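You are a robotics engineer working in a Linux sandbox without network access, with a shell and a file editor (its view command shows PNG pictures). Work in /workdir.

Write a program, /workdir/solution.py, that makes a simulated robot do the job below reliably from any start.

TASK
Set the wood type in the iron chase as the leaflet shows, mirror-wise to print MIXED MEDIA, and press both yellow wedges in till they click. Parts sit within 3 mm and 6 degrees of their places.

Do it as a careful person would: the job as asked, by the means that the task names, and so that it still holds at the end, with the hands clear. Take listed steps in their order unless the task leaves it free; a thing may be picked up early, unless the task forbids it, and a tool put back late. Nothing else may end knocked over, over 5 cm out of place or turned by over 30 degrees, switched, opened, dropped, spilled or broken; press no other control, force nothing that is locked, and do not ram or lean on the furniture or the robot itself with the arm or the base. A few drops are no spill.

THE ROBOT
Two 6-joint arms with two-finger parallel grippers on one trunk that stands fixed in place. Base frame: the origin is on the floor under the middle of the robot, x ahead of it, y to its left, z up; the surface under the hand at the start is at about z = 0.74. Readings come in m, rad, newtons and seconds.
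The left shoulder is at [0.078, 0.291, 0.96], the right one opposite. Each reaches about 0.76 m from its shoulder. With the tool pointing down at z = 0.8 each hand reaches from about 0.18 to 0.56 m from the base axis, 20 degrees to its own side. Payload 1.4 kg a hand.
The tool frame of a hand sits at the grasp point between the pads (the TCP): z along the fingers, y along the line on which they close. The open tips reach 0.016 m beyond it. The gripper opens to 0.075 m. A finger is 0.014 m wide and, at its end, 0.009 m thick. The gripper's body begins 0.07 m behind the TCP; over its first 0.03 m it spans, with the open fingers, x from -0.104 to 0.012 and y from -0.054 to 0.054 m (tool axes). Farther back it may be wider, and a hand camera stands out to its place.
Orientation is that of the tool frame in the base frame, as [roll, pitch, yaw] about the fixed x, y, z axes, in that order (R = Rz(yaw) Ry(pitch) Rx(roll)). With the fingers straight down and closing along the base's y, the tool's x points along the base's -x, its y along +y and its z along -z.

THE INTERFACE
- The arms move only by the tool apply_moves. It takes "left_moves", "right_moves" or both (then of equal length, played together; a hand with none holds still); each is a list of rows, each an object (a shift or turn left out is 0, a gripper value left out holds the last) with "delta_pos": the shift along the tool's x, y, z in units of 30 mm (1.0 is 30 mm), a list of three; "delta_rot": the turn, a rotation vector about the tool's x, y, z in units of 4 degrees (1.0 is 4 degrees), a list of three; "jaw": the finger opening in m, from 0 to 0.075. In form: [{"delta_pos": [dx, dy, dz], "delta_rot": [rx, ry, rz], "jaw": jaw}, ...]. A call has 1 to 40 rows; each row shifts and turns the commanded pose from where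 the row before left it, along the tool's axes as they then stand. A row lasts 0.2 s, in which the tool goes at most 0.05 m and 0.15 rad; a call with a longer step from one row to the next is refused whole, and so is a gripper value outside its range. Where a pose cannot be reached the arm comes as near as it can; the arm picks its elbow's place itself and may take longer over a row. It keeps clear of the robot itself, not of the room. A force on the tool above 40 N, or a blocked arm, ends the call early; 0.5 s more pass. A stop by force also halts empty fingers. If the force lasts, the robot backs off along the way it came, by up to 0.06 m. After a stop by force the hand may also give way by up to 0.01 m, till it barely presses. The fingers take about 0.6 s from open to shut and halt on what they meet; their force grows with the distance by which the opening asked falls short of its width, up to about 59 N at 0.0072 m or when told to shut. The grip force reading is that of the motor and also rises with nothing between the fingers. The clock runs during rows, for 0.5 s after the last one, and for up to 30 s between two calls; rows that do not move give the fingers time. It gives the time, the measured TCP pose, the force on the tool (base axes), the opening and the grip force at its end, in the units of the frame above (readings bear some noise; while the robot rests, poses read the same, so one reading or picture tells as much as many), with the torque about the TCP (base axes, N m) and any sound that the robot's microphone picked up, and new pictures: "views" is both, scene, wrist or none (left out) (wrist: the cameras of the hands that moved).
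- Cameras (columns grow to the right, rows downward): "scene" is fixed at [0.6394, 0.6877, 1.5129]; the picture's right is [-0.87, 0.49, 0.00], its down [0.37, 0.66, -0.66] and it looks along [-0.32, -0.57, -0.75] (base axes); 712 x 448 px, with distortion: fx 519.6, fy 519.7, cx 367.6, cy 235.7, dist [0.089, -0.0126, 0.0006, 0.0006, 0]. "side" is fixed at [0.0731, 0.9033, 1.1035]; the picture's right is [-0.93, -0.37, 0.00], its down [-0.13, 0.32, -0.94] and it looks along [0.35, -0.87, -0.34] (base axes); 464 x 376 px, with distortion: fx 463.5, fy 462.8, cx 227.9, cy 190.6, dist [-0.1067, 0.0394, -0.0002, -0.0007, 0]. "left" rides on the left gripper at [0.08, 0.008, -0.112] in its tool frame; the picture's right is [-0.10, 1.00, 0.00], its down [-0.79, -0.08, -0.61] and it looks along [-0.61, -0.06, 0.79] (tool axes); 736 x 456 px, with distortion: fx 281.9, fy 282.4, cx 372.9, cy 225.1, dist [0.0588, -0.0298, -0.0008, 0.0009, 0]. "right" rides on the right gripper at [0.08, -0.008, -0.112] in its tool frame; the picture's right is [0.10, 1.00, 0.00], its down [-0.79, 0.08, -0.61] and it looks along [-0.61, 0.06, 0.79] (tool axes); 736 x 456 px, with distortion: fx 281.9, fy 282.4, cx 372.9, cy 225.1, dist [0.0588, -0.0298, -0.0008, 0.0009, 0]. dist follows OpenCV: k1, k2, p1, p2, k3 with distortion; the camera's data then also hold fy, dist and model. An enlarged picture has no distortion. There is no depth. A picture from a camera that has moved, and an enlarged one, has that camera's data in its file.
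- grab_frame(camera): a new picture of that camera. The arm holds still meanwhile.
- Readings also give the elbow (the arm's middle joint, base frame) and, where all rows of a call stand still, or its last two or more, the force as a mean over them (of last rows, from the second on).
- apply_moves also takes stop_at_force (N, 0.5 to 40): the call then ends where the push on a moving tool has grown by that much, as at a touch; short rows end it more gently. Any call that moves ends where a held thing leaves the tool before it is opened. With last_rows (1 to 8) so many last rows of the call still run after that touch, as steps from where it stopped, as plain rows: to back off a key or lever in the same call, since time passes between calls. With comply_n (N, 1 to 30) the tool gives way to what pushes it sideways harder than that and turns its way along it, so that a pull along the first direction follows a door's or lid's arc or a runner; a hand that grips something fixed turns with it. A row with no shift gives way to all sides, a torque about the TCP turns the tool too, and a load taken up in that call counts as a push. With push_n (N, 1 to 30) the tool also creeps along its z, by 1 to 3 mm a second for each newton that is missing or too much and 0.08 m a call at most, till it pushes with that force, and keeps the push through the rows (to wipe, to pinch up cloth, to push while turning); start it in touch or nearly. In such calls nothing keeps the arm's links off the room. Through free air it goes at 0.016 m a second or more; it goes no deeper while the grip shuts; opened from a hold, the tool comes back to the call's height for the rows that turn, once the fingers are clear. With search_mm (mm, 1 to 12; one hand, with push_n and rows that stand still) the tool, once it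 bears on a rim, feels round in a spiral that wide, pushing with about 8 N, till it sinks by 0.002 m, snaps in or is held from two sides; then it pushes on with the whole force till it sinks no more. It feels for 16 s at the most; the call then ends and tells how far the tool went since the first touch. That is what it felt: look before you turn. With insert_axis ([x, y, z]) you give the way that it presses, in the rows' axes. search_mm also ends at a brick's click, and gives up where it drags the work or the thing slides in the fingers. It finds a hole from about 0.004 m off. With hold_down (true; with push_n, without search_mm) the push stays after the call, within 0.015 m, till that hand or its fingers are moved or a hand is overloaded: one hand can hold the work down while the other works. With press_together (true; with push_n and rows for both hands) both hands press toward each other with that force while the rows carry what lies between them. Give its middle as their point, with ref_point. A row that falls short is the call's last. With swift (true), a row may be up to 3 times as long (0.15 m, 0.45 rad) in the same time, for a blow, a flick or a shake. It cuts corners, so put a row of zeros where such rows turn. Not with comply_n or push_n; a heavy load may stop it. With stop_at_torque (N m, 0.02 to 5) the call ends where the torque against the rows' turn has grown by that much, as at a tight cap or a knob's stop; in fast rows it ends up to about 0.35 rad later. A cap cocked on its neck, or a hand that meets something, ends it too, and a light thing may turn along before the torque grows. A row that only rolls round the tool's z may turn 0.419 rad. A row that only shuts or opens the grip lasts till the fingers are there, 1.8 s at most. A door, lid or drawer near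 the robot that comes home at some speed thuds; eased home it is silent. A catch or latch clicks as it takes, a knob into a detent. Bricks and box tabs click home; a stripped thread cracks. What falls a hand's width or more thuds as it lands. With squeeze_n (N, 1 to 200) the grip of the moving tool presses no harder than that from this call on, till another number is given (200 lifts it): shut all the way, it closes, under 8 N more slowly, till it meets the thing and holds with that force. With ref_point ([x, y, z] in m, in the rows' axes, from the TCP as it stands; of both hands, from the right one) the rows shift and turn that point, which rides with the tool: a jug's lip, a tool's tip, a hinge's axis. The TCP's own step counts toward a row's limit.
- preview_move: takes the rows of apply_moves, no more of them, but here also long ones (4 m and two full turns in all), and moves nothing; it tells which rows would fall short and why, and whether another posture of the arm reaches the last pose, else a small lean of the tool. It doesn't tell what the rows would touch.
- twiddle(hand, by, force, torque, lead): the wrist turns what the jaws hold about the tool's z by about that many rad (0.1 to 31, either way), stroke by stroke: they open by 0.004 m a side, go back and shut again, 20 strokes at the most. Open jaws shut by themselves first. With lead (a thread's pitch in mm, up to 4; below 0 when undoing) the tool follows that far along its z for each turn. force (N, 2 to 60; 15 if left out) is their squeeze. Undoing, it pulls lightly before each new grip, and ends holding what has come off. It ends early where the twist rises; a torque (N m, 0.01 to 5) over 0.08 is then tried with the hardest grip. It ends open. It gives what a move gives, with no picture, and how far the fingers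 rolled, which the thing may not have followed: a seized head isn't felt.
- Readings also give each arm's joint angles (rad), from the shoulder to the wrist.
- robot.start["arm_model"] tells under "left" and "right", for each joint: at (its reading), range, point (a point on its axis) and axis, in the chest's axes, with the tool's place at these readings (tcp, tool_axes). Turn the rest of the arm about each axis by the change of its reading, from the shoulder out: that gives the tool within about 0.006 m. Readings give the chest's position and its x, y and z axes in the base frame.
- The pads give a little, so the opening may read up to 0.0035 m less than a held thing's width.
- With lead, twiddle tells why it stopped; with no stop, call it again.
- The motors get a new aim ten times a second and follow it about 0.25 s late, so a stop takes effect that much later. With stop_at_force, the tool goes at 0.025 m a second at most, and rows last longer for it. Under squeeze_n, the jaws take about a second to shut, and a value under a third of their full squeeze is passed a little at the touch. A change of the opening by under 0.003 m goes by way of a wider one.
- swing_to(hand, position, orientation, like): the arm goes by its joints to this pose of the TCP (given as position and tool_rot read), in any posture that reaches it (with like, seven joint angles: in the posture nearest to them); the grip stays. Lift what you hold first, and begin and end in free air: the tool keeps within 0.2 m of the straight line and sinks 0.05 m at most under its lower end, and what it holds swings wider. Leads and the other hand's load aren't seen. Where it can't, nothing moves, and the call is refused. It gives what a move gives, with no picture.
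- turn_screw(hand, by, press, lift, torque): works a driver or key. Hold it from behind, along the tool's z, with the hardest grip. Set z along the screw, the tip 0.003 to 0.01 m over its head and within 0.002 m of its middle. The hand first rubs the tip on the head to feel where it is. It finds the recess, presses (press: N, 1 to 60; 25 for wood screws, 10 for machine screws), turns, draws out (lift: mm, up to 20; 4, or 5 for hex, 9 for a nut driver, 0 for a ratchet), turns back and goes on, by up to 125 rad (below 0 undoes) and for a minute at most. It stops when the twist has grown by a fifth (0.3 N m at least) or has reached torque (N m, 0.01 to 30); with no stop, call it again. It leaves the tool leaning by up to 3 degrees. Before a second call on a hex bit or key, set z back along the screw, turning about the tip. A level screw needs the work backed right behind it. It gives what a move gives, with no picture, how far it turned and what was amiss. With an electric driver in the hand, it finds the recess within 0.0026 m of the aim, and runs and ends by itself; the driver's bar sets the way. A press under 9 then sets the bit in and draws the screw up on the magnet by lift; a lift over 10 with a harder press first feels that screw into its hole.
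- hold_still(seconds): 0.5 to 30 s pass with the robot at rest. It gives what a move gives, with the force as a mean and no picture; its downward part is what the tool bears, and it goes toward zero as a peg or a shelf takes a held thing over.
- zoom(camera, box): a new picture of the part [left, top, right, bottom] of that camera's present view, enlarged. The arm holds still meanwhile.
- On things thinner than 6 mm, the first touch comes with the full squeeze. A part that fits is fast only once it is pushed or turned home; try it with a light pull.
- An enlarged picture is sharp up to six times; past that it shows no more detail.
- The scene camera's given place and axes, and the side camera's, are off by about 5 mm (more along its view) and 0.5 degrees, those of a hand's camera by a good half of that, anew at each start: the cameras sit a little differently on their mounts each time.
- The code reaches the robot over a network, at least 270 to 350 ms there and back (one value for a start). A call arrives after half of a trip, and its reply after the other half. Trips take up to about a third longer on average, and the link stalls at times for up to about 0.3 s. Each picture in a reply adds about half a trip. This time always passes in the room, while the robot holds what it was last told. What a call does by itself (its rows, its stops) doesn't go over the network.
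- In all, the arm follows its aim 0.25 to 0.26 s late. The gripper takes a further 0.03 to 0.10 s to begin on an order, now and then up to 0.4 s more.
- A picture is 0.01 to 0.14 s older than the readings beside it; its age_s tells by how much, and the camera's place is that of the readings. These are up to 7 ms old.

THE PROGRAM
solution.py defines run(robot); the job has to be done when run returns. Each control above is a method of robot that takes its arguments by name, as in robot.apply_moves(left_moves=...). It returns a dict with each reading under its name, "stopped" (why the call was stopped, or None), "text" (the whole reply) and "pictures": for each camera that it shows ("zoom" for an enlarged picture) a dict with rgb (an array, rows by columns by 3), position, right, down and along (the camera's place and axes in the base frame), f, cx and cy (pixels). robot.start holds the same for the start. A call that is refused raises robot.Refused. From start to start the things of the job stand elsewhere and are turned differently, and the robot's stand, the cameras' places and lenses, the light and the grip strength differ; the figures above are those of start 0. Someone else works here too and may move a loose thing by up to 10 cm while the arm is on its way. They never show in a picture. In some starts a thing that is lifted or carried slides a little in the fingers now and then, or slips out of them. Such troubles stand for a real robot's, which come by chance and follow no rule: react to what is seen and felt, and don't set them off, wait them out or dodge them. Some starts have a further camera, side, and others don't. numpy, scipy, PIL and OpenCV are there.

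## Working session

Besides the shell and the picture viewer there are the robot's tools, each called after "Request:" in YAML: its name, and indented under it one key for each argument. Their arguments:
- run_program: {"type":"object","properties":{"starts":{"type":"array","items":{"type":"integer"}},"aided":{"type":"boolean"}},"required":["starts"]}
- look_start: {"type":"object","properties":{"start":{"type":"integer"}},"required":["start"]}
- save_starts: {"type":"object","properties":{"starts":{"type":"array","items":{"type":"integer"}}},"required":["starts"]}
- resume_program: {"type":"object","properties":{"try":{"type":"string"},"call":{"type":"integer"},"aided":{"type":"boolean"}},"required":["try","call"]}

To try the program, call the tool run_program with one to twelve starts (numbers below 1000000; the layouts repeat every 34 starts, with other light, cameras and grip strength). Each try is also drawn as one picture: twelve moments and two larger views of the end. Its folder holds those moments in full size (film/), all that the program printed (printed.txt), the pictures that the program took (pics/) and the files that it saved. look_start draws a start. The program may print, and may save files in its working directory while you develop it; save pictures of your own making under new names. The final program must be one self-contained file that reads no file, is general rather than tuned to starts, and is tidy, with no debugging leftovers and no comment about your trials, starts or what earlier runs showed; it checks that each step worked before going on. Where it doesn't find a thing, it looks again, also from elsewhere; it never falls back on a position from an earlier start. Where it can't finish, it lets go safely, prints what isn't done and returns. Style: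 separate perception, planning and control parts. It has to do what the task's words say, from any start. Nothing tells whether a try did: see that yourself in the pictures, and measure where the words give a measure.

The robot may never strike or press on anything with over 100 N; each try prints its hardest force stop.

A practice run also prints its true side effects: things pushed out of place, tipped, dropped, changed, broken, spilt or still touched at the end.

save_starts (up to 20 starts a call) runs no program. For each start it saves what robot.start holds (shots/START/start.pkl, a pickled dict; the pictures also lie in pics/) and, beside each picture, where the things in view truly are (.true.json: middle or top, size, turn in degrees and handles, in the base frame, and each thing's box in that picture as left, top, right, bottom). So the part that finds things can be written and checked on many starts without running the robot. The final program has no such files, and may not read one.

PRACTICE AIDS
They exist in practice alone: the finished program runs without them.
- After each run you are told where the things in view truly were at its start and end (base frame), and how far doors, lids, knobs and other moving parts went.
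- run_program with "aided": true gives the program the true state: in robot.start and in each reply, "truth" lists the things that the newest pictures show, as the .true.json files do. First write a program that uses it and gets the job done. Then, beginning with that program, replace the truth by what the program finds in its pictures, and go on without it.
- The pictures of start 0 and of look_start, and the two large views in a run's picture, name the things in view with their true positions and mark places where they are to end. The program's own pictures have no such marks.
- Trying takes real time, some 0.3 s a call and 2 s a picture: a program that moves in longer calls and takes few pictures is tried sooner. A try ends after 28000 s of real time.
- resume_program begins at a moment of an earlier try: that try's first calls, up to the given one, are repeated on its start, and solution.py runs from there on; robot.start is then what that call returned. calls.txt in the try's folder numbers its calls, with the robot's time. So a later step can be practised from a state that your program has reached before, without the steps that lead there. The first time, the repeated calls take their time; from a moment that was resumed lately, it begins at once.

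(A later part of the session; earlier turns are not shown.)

```bash
cd /workdir; cat src/a_geometry.py src/b_shapes.py
```

```text
"""Sets wood type in a chase, mirror-wise, and locks both rows with their wedges.

Lengths are in metres, angles in radians, poses are 4 x 4 matrices.  The frame of the chase and of
each part has its origin under the middle, x along the rows, y toward the top of the letters, z up.
"""
import copy
import itertools
from collections import Counter
from contextlib import suppress
from dataclasses import dataclass, field

import cv2
import numpy as np
from scipy.optimize import least_squares
from scipy.spatial.transform import Rotation

cv2.setNumThreads(1)

MM = 0.001
DEG = np.pi / 180
X, Y, Z = np.eye(3)


# ======================================================================================
# Geometry
# ======================================================================================

def rotation(vector):
    return cv2.Rodrigues(np.array(vector, float))[0]


def rotation_vector(matrix):
    return Rotation.from_matrix(matrix[:3, :3]).as_rotvec()


def pose(position=(0, 0, 0), matrix=None):
    result = np.eye(4)
    result[:3, 3] = position
    if matrix is not None:
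        result[:3, :3] = matrix
    return result


def shift(x=0.0, y=0.0, z=0.0):
    return pose((x, y, z))


def turn(axis, angle):
    return pose(matrix=rotation(axis * angle))


def inverse(frame):
    return pose(-frame[:3, :3].T @ frame[:3, 3], frame[:3, :3].T)


def apply(frame, points):
    return np.asarray(points) @ frame[:3, :3].T + frame[:3, 3]


def from_twist(twist):
    return pose(twist[:3], rotation(twist[3:]))


def to_twist(frame):
    return np.r_[frame[:3, 3], rotation_vector(frame)]


def heading(frame):
    return np.arctan2(frame[1, 0], frame[0, 0])


def lean(frame):
    return np.arccos(np.clip(frame[2, 2], -1, 1))


def wrap(angle, period=2 * np.pi):
    return (angle + period / 2) % period - period / 2


def unit(vectors):
    vectors = np.asarray(vectors, float)
    return vectors / np.maximum(np.linalg.norm(vectors, axis=-1, keepdims=True), 1e-12)


def distance(a, b):
    """Distance between the origins of two poses, seen from above."""
    return float(np.linalg.norm(a[:2, 3] - b[:2, 3]))


def mismatch(a, b):
    """How far two poses are apart, as the larger of the shift and of the turn's effect at a finger's length."""
    change = to_twist(inverse(a) @ b)
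    return max(np.linalg.norm(change[:3]), 0.06 * np.linalg.norm(change[3:]))


def raised(frame, height):
    return shift(z=height) @ frame


def about(point, motion):
    """The motion carried out around a point instead of the origin."""
    return pose(point) @ motion @ pose(-np.asarray(point))


def box_distance(box, points):
    """Distance of points from a (pose, low corner, high corner) box; negative inside."""
    frame, low, high = box
    beyond = np.abs((points - frame[:3, 3]) @ frame[:3, :3] - (low + high) / 2) - (high - low) / 2
    return np.linalg.norm(np.maximum(beyond, 0), axis=-1) + np.minimum(beyond.max(-1), 0)


# ======================================================================================
# The things of the job
# ======================================================================================

ANY, BRIGHT, DARK = (0, 0, 0), (0.5, 0.3, 0.2), (-0.7, -0.3, 0)
WOOD, BROWN, RED, BLUE = (1.0, 0, -0.5), (1.3, -1.3, 0), (1, -0.5, 0), (-0.3, 0, 1)
YELLOW, IRON = (0.45, 0.35, -1.3), (0.9, -1.5, 0.9)


class Outline:
    """Points along the edges of a solid, each with the normals of its two faces.

    colour is the way the colour falls from the solid to what lies behind it, crease_colour the way
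    it falls from the first face to the second.  An edge with relief belongs to a raised figure.
    cargo lists boxes that ride on the solid and may hide its edges.
    """

    def __init__(self):
        self.rows, self.cargo = [], []

    def add(self, start, end, first, second, colour, crease_colour=ANY, radius=0.0, relief=0.0,
            trust=1.0, crease_trust=0.4, step=2.0):
        """Adds one edge; its measures are in millimetres."""
        start, end = np.array(start, float), np.array(end, float)
        length = np.linalg.norm(end - start)
        margin = min(0.4 * length, 0.7 + radius)
        count = max(1, round((length - 2 * margin) / step))
        crease_trust *= 1 - unit(first) @ unit(second)
        for place in margin + (np.arange(count) + 0.5) / count * (length - 2 * margin):
            point = start + (end - start) * place / length
            self.rows.append([*point * MM, *(end - start) / length, *unit(first), *unit(second), *colour,
                              *crease_colour, radius * MM, relief * MM, trust, crease_trust])

    def add_prism(self, profile, low, high, axes=np.eye(3), **look):
        """A convex profile, counter-clockwise in the first two axes, drawn out along the third."""
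        corners = np.c_[profile, np.zeros(len(profile))] @ axes
        up = axes[2]
        normals = unit(np.cross(np.roll(corners, -1, 0) - corners, up))
        for i, (a, b) in enumerate(zip(corners, np.roll(corners, -1, 0))):
            self.add(a + high * up, b + high * up, up, normals[i], **look)
            self.add(a + low * up, b + low * up, -up, normals[i], **look)
            self.add(a + low * up, a + high * up, normals[i - 1], normals[i], **look)

    def add_figure(self, polygon, top, relief, colour, **look):
        """A raised figure; its polygon runs counter-clockwise, that of a hole clockwise."""
        corners = np.c_[polygon, np.full(len(polygon), top)]
        for a, b in zip(corners, np.roll(corners, -1, 0)):
            self.add(a, b, Z, np.cross(b - a, Z), colour, relief=relief, **look)

    def finish(self):
        table = np.array(self.rows)
        self.point, self.tangent, self.first, self.second, self.colour, self.crease_colour = \
            np.split(table[:, :18], 6, axis=1)
        self.radius, self.relief, self.trust, self.crease_trust = table[:, 18:].T
        return self

    def carrying(self, boxes):
        loaded = copy.copy(self)
        loaded.cargo = boxes
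        return loaded


def rectangle(width, depth, y=0.0):
    return [(width / 2, y - depth / 2), (width / 2, y + depth / 2),
            (-width / 2, y + depth / 2), (-width / 2, y - depth / 2)]


def with_mirror_image(half):
    """Completes a polygon from its half at x >= 0, given upward."""
    return half + [(-x, y) for x, y in reversed(half) if x]


def with_lower_half(half):
    """Completes a polygon from its half at y >= 0, given from right to left."""
    return half + [(x, -y) for x, y in reversed(half) if y]


def half_ellipse(x, width, height):
    return [(x - width * np.sin(angle), height * np.cos(angle)) for angle in np.linspace(0, np.pi, 9)]


@dataclass(eq=False)
class Kind:
    """A kind of part: its body's size, its edges, and the turn after which it looks the same."""
    name: str
    size: np.ndarray
    outline: Outline
    period: float

    def box(self, frame, margin=0.0):
        return frame, self.size * (-0.5, -0.5, 0) - margin, self.size * (0.5, 0.5, 1) + margin

    def points(self):
        """Points on the top and the underside of its body."""
        along = np.linspace(-0.5, 0.5, 3 + int(self.size[0] / 0.03))
        return np.array(list(itertools.product(along, (-0.5, 0, 0.5), (0, 1)))) * self.size

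    def rests(self):
        """Its poses over the origin when it stands upright, lies on a side or an end, or on its head."""
        turns = [np.eye(4), turn(Y, np.pi / 2), turn(X, np.pi / 2), turn(Y, np.pi)]
        if self.period > 4:
            turns += [turn(Y, -np.pi / 2), turn(X, -np.pi / 2)]
        return [shift(z=np.abs(way[2, :3]) @ self.size / 2) @ way @ shift(z=-self.size[2] / 2) for way in turns]


def flips_of(kind):
    return [turn(Z, angle) for angle in np.arange(0, 6, kind.period)]


def nearest_alike(kind, frame, other):
    """Of the poses in which a part looks as it does in the frame, the one most like the other pose."""
    return max((frame @ flip for flip in flips_of(kind)), key=lambda way: way[:3, 0] @ other[:3, 0])


def block(name, width, figure, period=360, ink=DARK):
    outline, letter = Outline(), ink is DARK
    outline.add_prism(rectangle(width, 40), 0, 21, colour=WOOD if letter else ANY, radius=1.2,
                      trust=0.5, crease_trust=0.15)
    for polygon in figure:
        outline.add_figure(polygon, 23, 2 if letter else 0.2, ink, step=1.5)
    return Kind(name, np.array([width, 40, 21]) * MM, outline.finish(), period * DEG)


def wedge():
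    outline = Outline()
    outline.add_prism([(5.3, 0), (8, 7.2), (8, 21), (-8, 21), (-8, 7.2), (-5.3, 0)], -19, 19,
                      np.array([X, Z, -Y]), colour=YELLOW, crease_trust=0.6, step=1.5)
    return Kind("yellow wedge", np.array([16, 38, 21]) * MM, outline.finish(), np.pi)


def spacing_bar():
    outline = Outline()
    outline.add_prism(rectangle(186, 18), 0, 13, colour=BROWN, crease_colour=BRIGHT, radius=0.5, step=3)
    return Kind("spacing bar", np.array([186, 18, 13]) * MM, outline.finish(), np.pi)


def chase():
    outline = Outline()
    for (width, depth), facing, colour, trust in ((220, 131.1), 1, IRON, 0.6), ((188.85, 100.2), -1, BRIGHT, 0.3):
        corners = np.c_[rectangle(width, depth), np.full(4, 16)]
        for a, b in zip(corners, np.roll(corners, -1, 0)):
            outline.add(a, b, Z, facing * np.cross(b - a, Z), colour, BRIGHT, trust=trust, crease_trust=1, step=4)
    outline.add_figure(rectangle(60, 11, -58.15), 17.3, 0.01, RED)
    return Kind("iron chase", np.array([220, 131.1, 16]) * MM, outline.finish(), 2 * np.pi)


LETTER_M = block("letter M", 36, [with_mirror_image(
    [(0, -13.15), (9.87, 3.85), (9.87, -17.56), (15.72, -17.56), (15.72, 17.56), (11.02, 17.56), (0, -1.36)])])
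LETTER_X = block("letter X", 30, [with_mirror_image(
    [(0, -5.31), (8.22, -17.68), (10.78, -17.68), (13.04, -16.17), (13.04, -14.44), (3.5, 0),
     (13.04, 14.44), (13.04, 16.17), (10.78, 17.68), (8.22, 17.68), (0, 5.31)])], 180)
LETTER_D = block("letter D", 28, [[(11.76, -17.64), (11.76, 17.64)] + half_ellipse(0.54, 12.21, 17.64),
                                  ([(5.88, -11.82), (5.88, 11.82)] + half_ellipse(1.27, 6.98, 11.82))[::-1]])
LETTER_A = block("letter A", 33, [with_mirror_image(
    [(0, -9.68), (6.19, -9.68), (9.24, -17.61), (12.16, -17.61), (14.49, -16.52), (14.49, -15.08), (2.01, 17.61)]),
    [(0, 6.61), (3.95, -3.82), (-3.95, -3.82)]])
LETTER_E = block("letter E", 25, [with_lower_half(
    [(10.21, 17.67), (-10.21, 17.67), (-10.21, 11.86), (4.31, 11.86), (4.31, 2.92), (-6.57, 2.92)])])
LETTER_I = block("letter I", 17, [rectangle(5.86, 35.28)], 180)
DIAMOND = block("red diamond", 34, [[(13.72, 0), (0, 17.31), (-13.72, 0), (0, -17.31)],
                                    [(5.54, 0), (0, -7.04), (-5.54, 0), (0, 7.04)]], 180, RED)
STAR = block("blue star", 31, [[(radius * np.cos(i * np.pi / 8), radius * np.sin(i * np.pi / 8))
                                for i, radius in enumerate((14.1, 6.6) * 8)]], 180, BLUE)
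WEDGE, BAR, CHASE = wedge(), spacing_bar(), chase()

MAT_TOP, MAT_THICKNESS = 0.746, 6 * MM
BED_HALF, BED_FLOOR, RED_MARK = np.array([94.4, 50.1]) * MM, 5 * MM, shift(y=-58.15 * MM)
FAR_ROW = (LETTER_M, LETTER_I, LETTER_X, LETTER_E, LETTER_D, DIAMOND)
NEAR_ROW = (STAR, LETTER_M, LETTER_E, LETTER_D, LETTER_I, LETTER_A)
SMALL_KINDS = tuple(dict.fromkeys(FAR_ROW + NEAR_ROW + (WEDGE,)))


@dataclass(eq=False)
class Place:
    """Where a part belongs in the chase when all is pushed up into the far right corner."""
    kind: Kind
    frame: np.ndarray
    row: str


def row_places(kinds, row, far_side):
    end, places = BED_HALF[0], []
    for kind in kinds:
        width, depth, _ = kind.size
        places.append(Place(kind, shift(end - width / 2, far_side - depth / 2, BED_FLOOR), row))
        end -= width
    return places


def leaflet_order():
    """The far row, the bar, the near row, then the wedges; each row fills from its right end."""
    far = row_places(FAR_ROW + (WEDGE,), "far", BED_HALF[1])
    bar = row_places((BAR,), "middle", BED_HALF[1] - 40 * MM)
    near = row_places(NEAR_ROW + (WEDGE,), "near", BED_HALF[1] - 58 * MM)
    return far[:-1] + bar + near[:-1] + far[-1:] + near[-1:]


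PLACES = leaflet_order()
BAR_PLACE = next(place for place in PLACES if place.kind is BAR)
NEEDED = Counter(place.kind for place in PLACES)


def chase_boxes(frame):
    """The chase's floor and its four walls."""
    (x, y), (outer_x, outer_y, top) = BED_HALF, CHASE.size * (0.5, 0.5, 1)
    corners = [((-x, -y, 0), (x, y, BED_FLOOR)),
               ((x, -outer_y, 0), (outer_x, outer_y, top)), ((-outer_x, -outer_y, 0), (-x, outer_y, top)),
               ((-x, y, 0), (x, outer_y, top)), ((-x, -outer_y, 0), (x, -y, top))]
    return [(frame, np.array(low), np.array(high)) for low, high in corners]


# ======================================================================================
# The hand
# ======================================================================================

SIDES = {"left": 1, "right": -1}
FINGERTIP = np.array([0.8, 0, 15.6]) * MM
WIDEST = 0.075
FAR_POINTS = 33


def nominal_mount(side):
    sign = SIDES[side]
    axes = np.array([[-0.098 * sign, 0.9952, 0], [-0.7878, -0.0773 * sign, -0.6112],
                     [-0.6083, -0.0598 * sign, 0.7913]]).T
    return pose((0.08, 0.008 * sign, -0.1112), Rotation.from_matrix(axes).as_matrix())


def on_finger(points, gap, sign):
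    """Tool coordinates of points that are given in millimetres from one finger's pad."""
    return (np.array(points) * MM + (0, gap / 2, 0)) * (1, sign, 1)


def finger_outline(gap):
    outline, black = Outline(), (-0.3, -0.45, -0.25)
    outer = [(6.75, 2.06, 15.7), (6.9, 6.9, -12.23), (7.21, 18.14, -40)]
    inner = [(6.12, -0.12, 15.53), (-4.38, -0.26, 15.47), (-17.71, -0.3, 0), (-40.11, 1.24, -25)]
    for sign, (line, facing) in itertools.product((1, -1), ((outer, Y), (inner, -Y))):
        corners = on_finger(line, gap, sign) / MM
        for a, b in zip(corners, corners[1:]):
            outline.add(a, b, X, sign * facing, black, relief=0.001, step=1)
    return outline.finish()


def hand_hulls(gap):
    """Corners of convex pieces that together fill the fingers and the gripper's body."""
    tip = [(x, y, 15.6) for x in (6.5, -4.4) for y in (0, 2.1)]
    middle = [(x, y, -12.2) for x in (7, -28.5) for y in (0, 7)]
    knee = [(x, y, -40) for x in (7.3, -56) for y in (0, 18.2)]
    root = [(x, y, -70) for x in (9, -92) for y in (0, 27)]
    pieces = [on_finger(piece, gap, sign) for sign in (1, -1)
              for piece in (tip + middle, middle + knee, knee + root)]
    return pieces + [np.array(list(itertools.product((12, -104), (-54, 54), (-70, -100)))) * MM]


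def hand_points(gap):
    """Points spread over the outside of the fingers, the gripper's body and the camera."""
    finger = []
    for z in (15.6, 12.5, 9.5, 6.5, 3, -3, -12, -25, -40, -55):
        back, thickness = -4.4 - 0.88 * (15.6 - z), np.interp(-z, (-15.6, 12.2, 40, 70), (2.1, 6.9, 18.1, 27))
        finger += [(6.7, 0, z), (6.7, thickness, z), (back, 0, z), (back, thickness / 2, z)]
    body = list(itertools.product((12, -27, -65, -104), (-54, -18, 18, 54), (-70,)))
    body += list(itertools.product((12, -104), (-54, 54), (-100,))) + [(-75, 0, -190), (-75, 0, -140)]
    camera = list(itertools.product((60, 85, 110), (-30, 0, 30), (-95,))) + [(39, -20, -85), (39, 20, -85)]
    return np.vstack([on_finger(finger, gap, 1), on_finger(finger, gap, -1), np.array(body + camera) * MM])
```

```bash
cd /workdir; cat src/c_edges.py src/d_search.py
```

```text
# ======================================================================================
# Perception: fitting the edges of a known shape to a picture
# ======================================================================================

class Picture:
    """A picture with its lens, the camera's pose, and a mask of what the hand hides."""

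    def __init__(self, data):
        self.rgb = cv2.GaussianBlur(np.asarray(data["rgb"], np.float32), (0, 0), 0.7)
        self.focal = np.array([data["f"], data.get("fy", data["f"])], float)
        self.centre = np.array([data["cx"], data["cy"]], float)
        self.dist = np.array(data.get("dist", np.zeros(5)), float)
        axes = np.array([data["right"], data["down"], data["along"]], float).T
        self.camera = pose(data["position"], Rotation.from_matrix(axes).as_matrix())
        self.hidden = np.zeros(self.rgb.shape[:2], np.uint8)
        self.slopes = {}

    def project(self, points):
        local = (points - self.camera[:3, 3]) @ self.camera[:3, :3]
        flat = local[..., :2] / np.maximum(local[..., 2:], 1e-3)
        if self.dist.any():
            k1, k2, p1, p2, k3 = self.dist
            x, y = flat[..., 0], flat[..., 1]
            r2 = np.minimum(x * x + y * y, 2.6)
            radial = 1 + r2 * (k1 + r2 * (k2 + r2 * k3))
            flat = np.stack([x * radial + 2 * p1 * x * y + p2 * (r2 + 2 * x * x),
                             y * radial + 2 * p2 * x * y + p1 * (r2 + 2 * y * y)], -1)
        return flat * self.focal + self.centre

    def point_at(self, pixel, height):
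        """Where the ray through a pixel meets a level plane."""
        lens = np.array([[self.focal[0], 0, self.centre[0]], [0, self.focal[1], self.centre[1]], [0, 0, 1]])
        flat = cv2.undistortPoints(np.array([[pixel]], float), lens, self.dist)[0, 0]
        ray = self.camera[:3, :3] @ np.r_[flat, 1]
        return self.camera[:3, 3] + ray * (height - self.camera[2, 3]) / min(ray[2], -1e-3)

    def detail(self, point):
        """Pixels to a millimetre at a point."""
        return self.focal[0] * MM / max((point - self.camera[:3, 3]) @ self.camera[:3, 2], 0.02)

    def hide(self, hulls, margin=2):
        for corners in hulls:
            pixels = np.clip(self.project(corners), -4000, 4000).round().astype(np.int32)
            cv2.fillConvexPoly(self.hidden, cv2.convexHull(pixels), 1)
        self.hidden = cv2.dilate(self.hidden, np.ones((2 * margin + 1,) * 2, np.uint8))

    def shows(self, pixels, border=3):
        height, width = self.hidden.shape
        u, v = pixels[..., 0], pixels[..., 1]
        inside = (u >= border) & (u < width - 1 - border) & (v >= border) & (v < height - 1 - border)
        rows = np.clip(v + 0.5, 0, height - 1).astype(int)
        columns = np.clip(u + 0.5, 0, width - 1).astype(int)
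        return inside & (self.hidden[rows, columns] == 0)

    def sample(self, pixels):
        pixels = pixels.astype(np.float32)
        return cv2.remap(self.rgb, pixels[..., 0], pixels[..., 1], cv2.INTER_LINEAR,
                         borderMode=cv2.BORDER_REPLICATE)

    def colour_falls(self, shrink):
        """How the colours fall to the right and downward in the shrunk picture, for their brightness."""
        if shrink not in self.slopes:
            small = cv2.GaussianBlur(self.rgb, (0, 0), 1.1 * shrink)[::shrink, ::shrink]
            falls = np.dstack([cv2.Sobel(small, -1, 1, 0, ksize=1), cv2.Sobel(small, -1, 0, 1, ksize=1)])
            weight = (1.0 - self.hidden[::shrink, ::shrink]) / (small.mean(-1) + 25)
            self.slopes[shrink] = (-falls * weight[..., None]).astype(np.float32)
        return self.slopes[shrink]


@dataclass
class Edges:
    """The edge points of a shape that a camera can see, and their share of all that face it."""
    index: np.ndarray
    point: np.ndarray
    pixel: np.ndarray
    across: np.ndarray
    colour: np.ndarray
    trust: np.ndarray
    share: float


def behind_boxes(points, eye, boxes):
    """Which points are hidden from the eye by one of the (pose, low corner, high corner) boxes."""
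    hidden = np.zeros(len(points), bool)
    for frame, low, high in boxes:
        into = inverse(frame)
        start, ray = apply(into, points), (eye - points) @ into[:3, :3].T + 1e-12
        near, far = (low - start) / ray, (high - start) / ray
        enter, leave = np.minimum(near, far).max(1), np.maximum(near, far).min(1)
        hidden |= (leave > np.maximum(enter, 0)) & (enter < 1)
    return hidden


def visible_edges(picture, outline, frame, blockers=()):
    """The edges of an outline at the given pose that neither the hand nor one of the boxes hides."""
    eye = picture.camera[:3, 3]
    ray = unit(apply(inverse(frame), eye) - outline.point)
    first, second = (ray * outline.first).sum(1), (ray * outline.second).sum(1)
    raised = outline.relief > 0
    crease = (first > 0) & (second > 0) & ~raised
    seen = np.where(crease, np.minimum(first, second) > 0.12, np.maximum(first, second) > 0)
    seen = np.where(raised, first > 0.15, seen)
    sharpness = (outline.first * outline.second).sum(1, keepdims=True)
    leaving = np.where(first[:, None] > 0, outline.second - sharpness * outline.first,
                       outline.first - sharpness * outline.second)
    side = unit(np.cross(outline.tangent, ray))
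    side *= np.sign((side * leaving).sum(1, keepdims=True))
    between = outline.first + outline.second
    point = outline.point + outline.radius[:, None] * (np.where(crease[:, None], unit(between), side) - between)
    point = point - (outline.relief * (second > 0))[:, None] * outline.first
    placed = apply(frame, point)
    pixel = picture.project(placed)
    trust = np.where(crease, outline.crease_trust, outline.trust)
    whole = trust[seen].sum()
    seen &= picture.shows(pixel)
    cargo = [(frame @ place, low, high) for place, low, high in outline.cargo]
    seen[seen] = ~behind_boxes(placed[seen], eye, [*blockers, *cargo])
    point, pixel, placed = point[seen], pixel[seen], placed[seen]
    along = unit(picture.project(placed + 0.2 * MM * outline.tangent[seen] @ frame[:3, :3].T) - pixel)
    across = along[:, ::-1] * (1, -1)
    outside = picture.project(placed + 0.2 * MM * side[seen] @ frame[:3, :3].T) - pixel
    across *= np.sign((across * outside).sum(1, keepdims=True))
    colour = np.where(crease[:, None], outline.crease_colour, outline.colour)[seen]
    return Edges(np.flatnonzero(seen), point, pixel, across, colour, trust[seen], trust[seen].sum() / max(whole, 1))


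def edge_strength(fall, level, colour):
    """How well a fall of colour across an edge suits the expected one; no colour means any change."""
    expected = (fall * colour).sum(-1)
    anything = 0.6 * np.sqrt((fall * fall).mean(-1))
    return np.where(np.abs(colour).sum(-1) > 0, expected, anything) / (level + 25)


def find_edges(picture, edges, reach):
    """Looks across each edge point for the real edge: its offset in pixels and its strength, 0 to 1."""
    half = int(np.ceil(2 * reach)) + 2
    steps = np.arange(-half, half + 1.0)
    line = edges.pixel[:, None] + steps[:, None] * edges.across[:, None]
    along = edges.across[:, None, ::-1] * (1, -1)
    profile = (picture.sample(line - along) + picture.sample(line) + picture.sample(line + along)) / 3
    level = (profile[:, :-2] + profile[:, 2:]).mean(-1) / 2
    fall = profile[:, :-2] - profile[:, 2:]
    steps = steps[1:-1]
    raw = edge_strength(fall, 75.0, edges.colour[:, None])
    strength = np.maximum(raw, 0) * 100 / (level + 25)
    strength = strength / (strength + 0.12)
    peak = (raw[:, 1:-1] >= raw[:, :-2]) & (raw[:, 1:-1] > raw[:, 2:]) & picture.shows(line[:, 2:-2], 0)
    merit = peak * strength[:, 1:-1] ** 2 * np.exp(-0.5 * (steps[1:-1] / reach) ** 2)
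    best, rows = merit.argmax(1) + 1, np.arange(len(merit))
    before, here, after = raw[rows, best - 1], raw[rows, best], raw[rows, best + 1]
    fraction = np.clip(0.5 * (after - before) / np.maximum(2 * here - before - after, 1e-9), -0.5, 0.5)
    return steps[best] + fraction, strength[rows, best] * (merit.max(1) > 0)


def edge_slopes(picture, edges, frame):
    """Pixels by which each edge point moves across itself for each part of a twist of the shape."""
    placed = apply(frame, edges.point)
    gradient = np.stack([((picture.project(placed + 1e-5 * axis) - edges.pixel) * edges.across).sum(1) / 1e-5
                         for axis in (X, Y, Z)], 1) @ frame[:3, :3]
    return np.c_[gradient, np.cross(edges.point, gradient)]


def stiffness(shifts, angles):
    """Information matrix of a pose that is known within these millimetres and degrees."""
    spread = np.r_[np.broadcast_to(shifts, 3) * MM, np.broadcast_to(angles, 3) * DEG]
    return np.diag(spread ** -2.0)


@dataclass
class Fit:
    """A fitted pose, how well the visible edges agree with it (0 to 1), and what share of them is visible."""
    frame: np.ndarray
    score: float = 0.0
    share: float = 0.0
    covariance: np.ndarray = field(default_factory=lambda: np.eye(6))

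    def spread(self):
        """The largest uncertainty of the place, in metres."""
        return float(np.sqrt(np.linalg.eigvalsh(self.covariance[:3, :3])[-1]))


def fit_outline(picture, outline, start, prior, belief, blockers=(), reaches=(5, 4, 3, 3, 2, 2, 1.5, 1.2, 1.2)):
    """Moves an outline from start onto its edges; belief says how firmly it is tied to the prior pose."""
    frame, information = start, belief
    for reach in reaches:
        edges = visible_edges(picture, outline, frame, blockers)
        if len(edges.point) < 12:
            return Fit(start)
        offset, strength = find_edges(picture, edges, reach)
        slopes = edge_slopes(picture, edges, frame)
        base = edges.trust * strength ** 2 / (0.8 * reach) ** 2
        away, twist = to_twist(inverse(prior) @ frame), np.zeros(6)
        for width in (1.5 * reach, reach, 0.6 * reach, 0.5 * reach):
            weight = base / (1 + ((offset - slopes @ twist) / width) ** 2) ** 2
            information = slopes.T @ (weight[:, None] * slopes) + belief
            twist = np.linalg.solve(information, slopes.T @ (weight * offset) - belief @ away)
        frame = frame @ from_twist(twist)
    agreement = np.minimum(strength / 0.6, 1) * np.exp(-0.5 * ((offset - slopes @ twist) / 0.8) ** 2)
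    return Fit(frame, float(np.average(agreement, weights=edges.trust)), edges.share, np.linalg.inv(information))


# ======================================================================================
# Perception: searching a picture
# ======================================================================================

CELL = 2.5 * MM
MAP_CORNER, MAP_SHAPE = np.array([0.10, -0.72]), (304, 576)
MAP_POINTS = MAP_CORNER + CELL * np.moveaxis(np.indices(MAP_SHAPE), 0, -1)
CLOSE_FIT, WIDE_FIT = (3, 2, 2, 1.5, 1.2, 1.2), (7, 5, 4, 3, 3, 2, 2, 1.5, 1.2, 1.2)


def overhead(picture, height):
    """The colours of a level plane on the map's grid, and the cells that the picture shows."""
    points = np.dstack([MAP_POINTS, np.full(MAP_SHAPE, height)])
    pixels = picture.project(points)
    steep = unit(picture.camera[:3, 3] - points)[..., 2] > 0.35
    return picture.sample(pixels), picture.shows(pixels) & steep


def peaks(response, spacing, least):
    """Cells where the response is highest within the spacing, the strongest first."""
    size = int(spacing / CELL) * 2 + 1
    cells = np.argwhere((response >= cv2.dilate(response, np.ones((size, size)))) & (response > least))
    return sorted(map(tuple, cells), key=lambda cell: -response[cell])


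def lumps(picture, region):
    """Points of the region where the colours are as busy as on a small part, the busiest first."""
    colours, seen = overhead(picture, MAT_TOP + 20 * MM)
    if not (seen & region).any():
        return []
    red, green, blue = np.moveaxis(colours, -1, 0)
    busy = np.max([np.abs(channel - cv2.GaussianBlur(channel, (0, 0), 4 * MM / CELL))
                   for channel in (red, 1.5 * blue - 0.75 * red, 1.5 * (green - blue))], 0)
    total, weight = (cv2.GaussianBlur((image * seen).astype(np.float32), (0, 0), 12 * MM / CELL) for image in (busy, 1))
    response = total / (weight + 0.05) / (np.median(colours[seen]) + 20) * (seen & region)
    return [np.r_[MAP_POINTS[cell], MAT_TOP + 20 * MM] for cell in peaks(response.astype(np.float32), 16 * MM, 0.11)]


def strips(picture, region, length, width, height):
    """Poses of the three most marked reddish strips of this size in the region."""
    colours, seen = overhead(picture, MAT_TOP + height)
    redness = ((colours[..., 0] - colours[..., 1]) / (colours.sum(-1) + 30) * seen).astype(np.float32)
    side, across = max(MAP_SHAPE), round((width + 8 * MM) / CELL)
    best, best_angle = np.zeros(MAP_SHAPE, np.float32), np.zeros(MAP_SHAPE)
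    for angle in range(0, 180, 5):
        spin = cv2.getRotationMatrix2D((MAP_SHAPE[1] / 2, MAP_SHAPE[0] / 2), angle, 1)
        spin[1, 2] += (side - MAP_SHAPE[0]) / 2
        turned = cv2.blur(cv2.warpAffine(redness, spin, (side, side)), (3, int(width / CELL) - 1))
        ridge = turned - np.maximum(np.roll(turned, across, 0), np.roll(turned, -across, 0))
        ridge = cv2.blur(np.sqrt(np.maximum(ridge - 0.02, 0)), (int(length / CELL), 1))
        ridge = cv2.warpAffine(ridge, spin, MAP_SHAPE[::-1], flags=cv2.WARP_INVERSE_MAP | cv2.INTER_LINEAR)
        best_angle[ridge > best] = 90 - angle
        best = np.maximum(best, ridge)
    return [shift(*MAP_POINTS[cell], MAT_TOP) @ turn(Z, best_angle[cell] * DEG)
            for cell in peaks((best * region).astype(np.float32), 0.04, 0.15)[:3]]


def slide(picture, outline, frame, radius, blockers=(), heights=(0.0,), points=60):
    """The shift of an outline, level within the radius, that suits the picture best, and how well."""
    edges = visible_edges(picture, outline, frame, blockers)
    if edges.share < 0.2:
        return 0.0, frame
    shrink = max(1, round(1.2 * picture.detail(frame[:3, 3])))
    falls, some = picture.colour_falls(shrink), slice(None, None, max(1, len(edges.trust) // points))
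    steps = np.linspace(-radius, radius, 2 * int(radius / (1.4 * MM)) + 1)
    shifts = np.stack(np.meshgrid(steps, steps, heights), -1).reshape(-1, 3)
    placed, pixel = apply(frame, edges.point[some]), edges.pixel[some, None]
    slopes = (picture.project(placed[:, None] + MM * np.eye(3)) - pixel) / MM
    columns, rows = np.moveaxis(((pixel + shifts @ slopes) / shrink + 0.5).astype(int), -1, 0)
    cells = np.clip(rows, 0, falls.shape[0] - 1) * falls.shape[1] + np.clip(columns, 0, falls.shape[1] - 1)
    plain = ~edges.colour[some].any(1)
    colour = np.where(plain[:, None], 0.2, edges.colour[some])
    weights = (edges.across[some, :, None] * colour[:, None]).reshape(-1, 6, 1).astype(np.float32)
    strength = (falls.reshape(-1, 6).take(cells, 0) @ weights)[..., 0]
    strength[plain] = np.abs(strength[plain])
    total = edges.trust[some] @ (strength / (np.abs(strength) + 0.12)) / edges.trust[some].sum()
    return float(total.max()), pose(shifts[total.argmax()]) @ frame


def is_yellow(colours):
    _, green, blue = colours.T
    return green - blue > np.maximum(0.34 * (green + blue), 70)


def top_colours(picture, kind, frame):
    """Colours at the visible points of the inner part of that face of a part which points up."""
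    points = np.array(list(itertools.product(np.linspace(-0.3, 0.3, 5), repeat=3)))
    up = np.abs(frame[2, :3]).argmax()
    points[:, up] = 0.5 * np.sign(frame[2, up])
    pixels = picture.project(apply(frame, (points + (0, 0, 0.5)) * kind.size))
    return picture.sample(pixels[None])[0][picture.shows(pixels)]


def fit_kind(picture, kind, frame, belief, blockers=(), reaches=WIDE_FIT):
    """Fits a kind's outline.  Since any block could lend the edges, a wedge must also be yellow on
    top, and a fallen block plain."""
    fit = fit_outline(picture, kind.outline, frame, frame, belief, blockers, reaches)
    if kind is WEDGE or fit.frame[2, 2] < 0.3:
        colours = top_colours(picture, kind, fit.frame)
        if len(colours) < 20:
            fit.score = 0.0
        elif kind is WEDGE:
            fit.score *= is_yellow(colours).mean() > 0.5
        else:
            fit.score *= colours[:, 0].std() < 0.2 * colours[:, 0].mean()
    return fit


def best_fit(picture, guesses, radius, belief, blockers=(), keep=3):
    """The best of several (kind, pose) guesses: all are slid into place, the most promising are fitted."""
    slid = sorted(((*slide(picture, kind.outline, frame, radius, blockers), kind) for kind, frame in guesses),
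                  key=lambda entry: -entry[0])
    fits = [(kind, fit_kind(picture, kind, frame, belief, blockers)) for _, frame, kind in slid[:keep]]
    return max(fits, key=lambda entry: entry[1].score, default=(None, Fit(np.eye(4))))


def refit(picture, kind, frame, radius, belief, blockers=(), swing=0.0):
    """Finds a thing again near where it was, turned by up to the swing."""
    turns = np.arange(-(swing // (5 * DEG)), swing // (5 * DEG) + 1) * 5 * DEG
    guesses = [(kind, pose(frame[:3, 3], rotation(Z * angle) @ frame[:3, :3])) for angle in turns]
    return best_fit(picture, guesses, radius, belief, blockers, keep=2)[1]


def refit_long(picture, outline, frame, radius, belief, blockers=()):
    """Finds a long thing again: first by its long edges, then lengthwise by the few edges across it."""
    def merit(moved):
        edges = visible_edges(picture, outline, moved, blockers)
        if len(edges.index) == 0:
            return 0.0
        reach = max(1.0, 0.5 * picture.detail(moved[:3, 3]))
        offset, strength = find_edges(picture, edges, reach)
        crosswise = np.abs(outline.tangent[edges.index, 0]) < 0.5
        return (edges.trust * (strength * np.exp(-0.5 * (offset / reach) ** 2) - 0.15))[crosswise].sum()

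    _, slid = slide(picture, outline, frame, radius, blockers, np.linspace(-0.6, 0.6, 7) * radius, 150)
    fit = max((fit_outline(picture, outline, start, frame, belief, blockers, WIDE_FIT) for start in (frame, slid)),
              key=lambda fit: fit.score)
    level = fit.frame @ shift(-(inverse(frame) @ fit.frame)[0, 3])
    along = max(np.arange(-1.5 * radius, 1.5 * radius, MM), key=lambda x: merit(level @ shift(x)) - abs(x) / 0.03)
    return max(fit_outline(picture, outline, level @ shift(along), frame, belief, blockers, CLOSE_FIT), fit,
               key=lambda fit: fit.score)


def try_leaning(picture, kind, fit, blockers=()):
    """Fits a part once more from several leans, since it may rest on an edge."""
    top = shift(z=kind.size[2])
    for axis in (X, -X, Y, -Y):
        start = pose(apply(fit.frame, top[:3, 3]), rotation(axis * 12 * DEG) @ fit.frame[:3, :3]) @ inverse(top)
        other = fit_kind(picture, kind, start, stiffness(6, 8), blockers)
        fit = other if other.score > fit.score else fit
    return fit


def guesses_at(picture, point, kind, rests, floors):
    """Poses of a kind, resting in these ways at these heights, in which its top appears where the point does."""
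    for rest, floor in itertools.product(rests, floors):
        top = picture.point_at(picture.project(point), floor + np.abs(rest[2, :3]) @ kind.size)
        for angle in np.arange(0, (kind.period if abs(rest[2, 2]) > 0.9 else 2 * np.pi) - 0.01, 15 * DEG):
            yield kind, shift(*top[:2], floor) @ turn(Z, angle) @ rest


def identify(picture, point, kinds, floors, blockers=()):
    """Which of the kinds is near the point, and how: a wedge in any way, a block only upright."""
    around = point + np.c_[np.reshape(np.indices((7, 7)).T - 3, (-1, 2)) * 3 * MM, np.full(49, -5 * MM)]
    yellow = is_yellow(picture.sample(picture.project(around)[None])[0]).mean() > 0.15
    guesses = [guess for kind in kinds if (kind is WEDGE) == yellow
               for guess in guesses_at(picture, point, kind, kind.rests()[:4 if yellow else 1], floors)]
    kind, fit = best_fit(picture, guesses, 14 * MM, stiffness(6, 6), blockers, keep=3 + len(floors) + 2 * yellow)
    return kind, try_leaning(picture, kind, fit, blockers) if 0.45 < fit.score < 0.8 else fit


def evidence(picture, kind, fit):
    """A fit's score, which counts for less if it rests on a block's body alone, with the figure turned away."""
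    facing = unit(picture.camera[:3, 3] - apply(fit.frame, kind.size * Z)) @ fit.frame[:3, 2]
    return fit.score - 0.1 * (kind is not WEDGE and facing < 0.2)


def identify_fallen(picture, point, kind, floors, blockers=()):
    """How a block of this kind lies near the point if it has fallen over: first its box, then its figure's side."""
    guesses = list(guesses_at(picture, point, kind, kind.rests()[1:4], floors))
    box = best_fit(picture, guesses, 16 * MM, stiffness(5, 5), blockers, keep=8)[1]
    halves = [about(kind.size * (0, 0, 0.5), turn(axis, np.pi)) for axis in (X, Y, Z)]
    fits = [fit_kind(picture, kind, box.frame @ half, stiffness(4, 4), blockers) for half in halves if box.score > 0.5]
    return max([box] + fits, key=lambda fit: evidence(picture, kind, fit))


def squared_up(hold, kind):
    """A part's pose in the tool's frame once the pads have centred it and turned it square to them."""
    middle, across = kind.size * (0, 0, 0.5), hold[:3, np.abs(hold[1, :3]).argmax()]
    skew = np.cross(across * np.sign(across[1]), Y)
    squaring = rotation(unit(skew) * np.arcsin(np.linalg.norm(skew)))
    return pose(apply(hold, middle) * (1, 0, 1), squaring @ hold[:3, :3]) @ pose(-middle)


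def fit_held(picture, kind, tool, hold, blockers=()):
    """Fits a part between the pads, where it can only have slid along them or rolled between them."""
    across = np.abs(hold[1, :3]) > 0.7
    belief = stiffness(np.where(across, 1, 4), np.where(across, 1.5 if kind is BAR else 5, 1.5))
    best = unmoved = fit_kind(picture, kind, tool @ hold, belief, blockers)
    for roll, drop in itertools.product((0, -8, 8, -20, 20, -35, 35), (0, 5)):
        if best.score < 0.75:
            start = tool @ about(FINGERTIP - 4 * MM * Z, turn(Y, roll * DEG)) @ shift(z=drop * MM) @ hold
            best = max(best, refit(picture, kind, start, 6 * MM, belief, blockers), key=lambda fit: fit.score)
    return best if best.score > max(unmoved.score + 0.08, 0.68) else unmoved


def find_chase(picture, region):
    marks = strips(picture, region, 0.06, 0.011, 0.017)
    guesses = [(CHASE, mark @ turn(Z, angle * DEG) @ inverse(RED_MARK))
               for mark in marks for angle in (-4, 0, 4, 176, 180, 184)]
    return best_fit(picture, guesses, 14 * MM, stiffness(20, 4))[1]


def find_bar(picture, region, blockers=()):
    guesses = [(BAR, strip @ shift(along) @ turn(Z, angle * DEG))
               for strip in strips(picture, region, 0.186, 0.018, 0.010)
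               for along in (-0.025, 0, 0.025) for angle in (-2, 0, 2)]
    return best_fit(picture, guesses, 14 * MM, stiffness(6, (5, 3, 5)), blockers)[1]


def find_mount(data, side, gap):
    """Where the camera sits on the hand, from the fingers' edges in its picture."""
    picture = Picture(data)
    picture.camera = nominal_mount(side)
    fit = fit_outline(picture, finger_outline(gap), np.eye(4), np.eye(4), stiffness(2.7, 0.3), reaches=WIDE_FIT)
    return Fit(inverse(fit.frame) @ picture.camera, fit.score)
```

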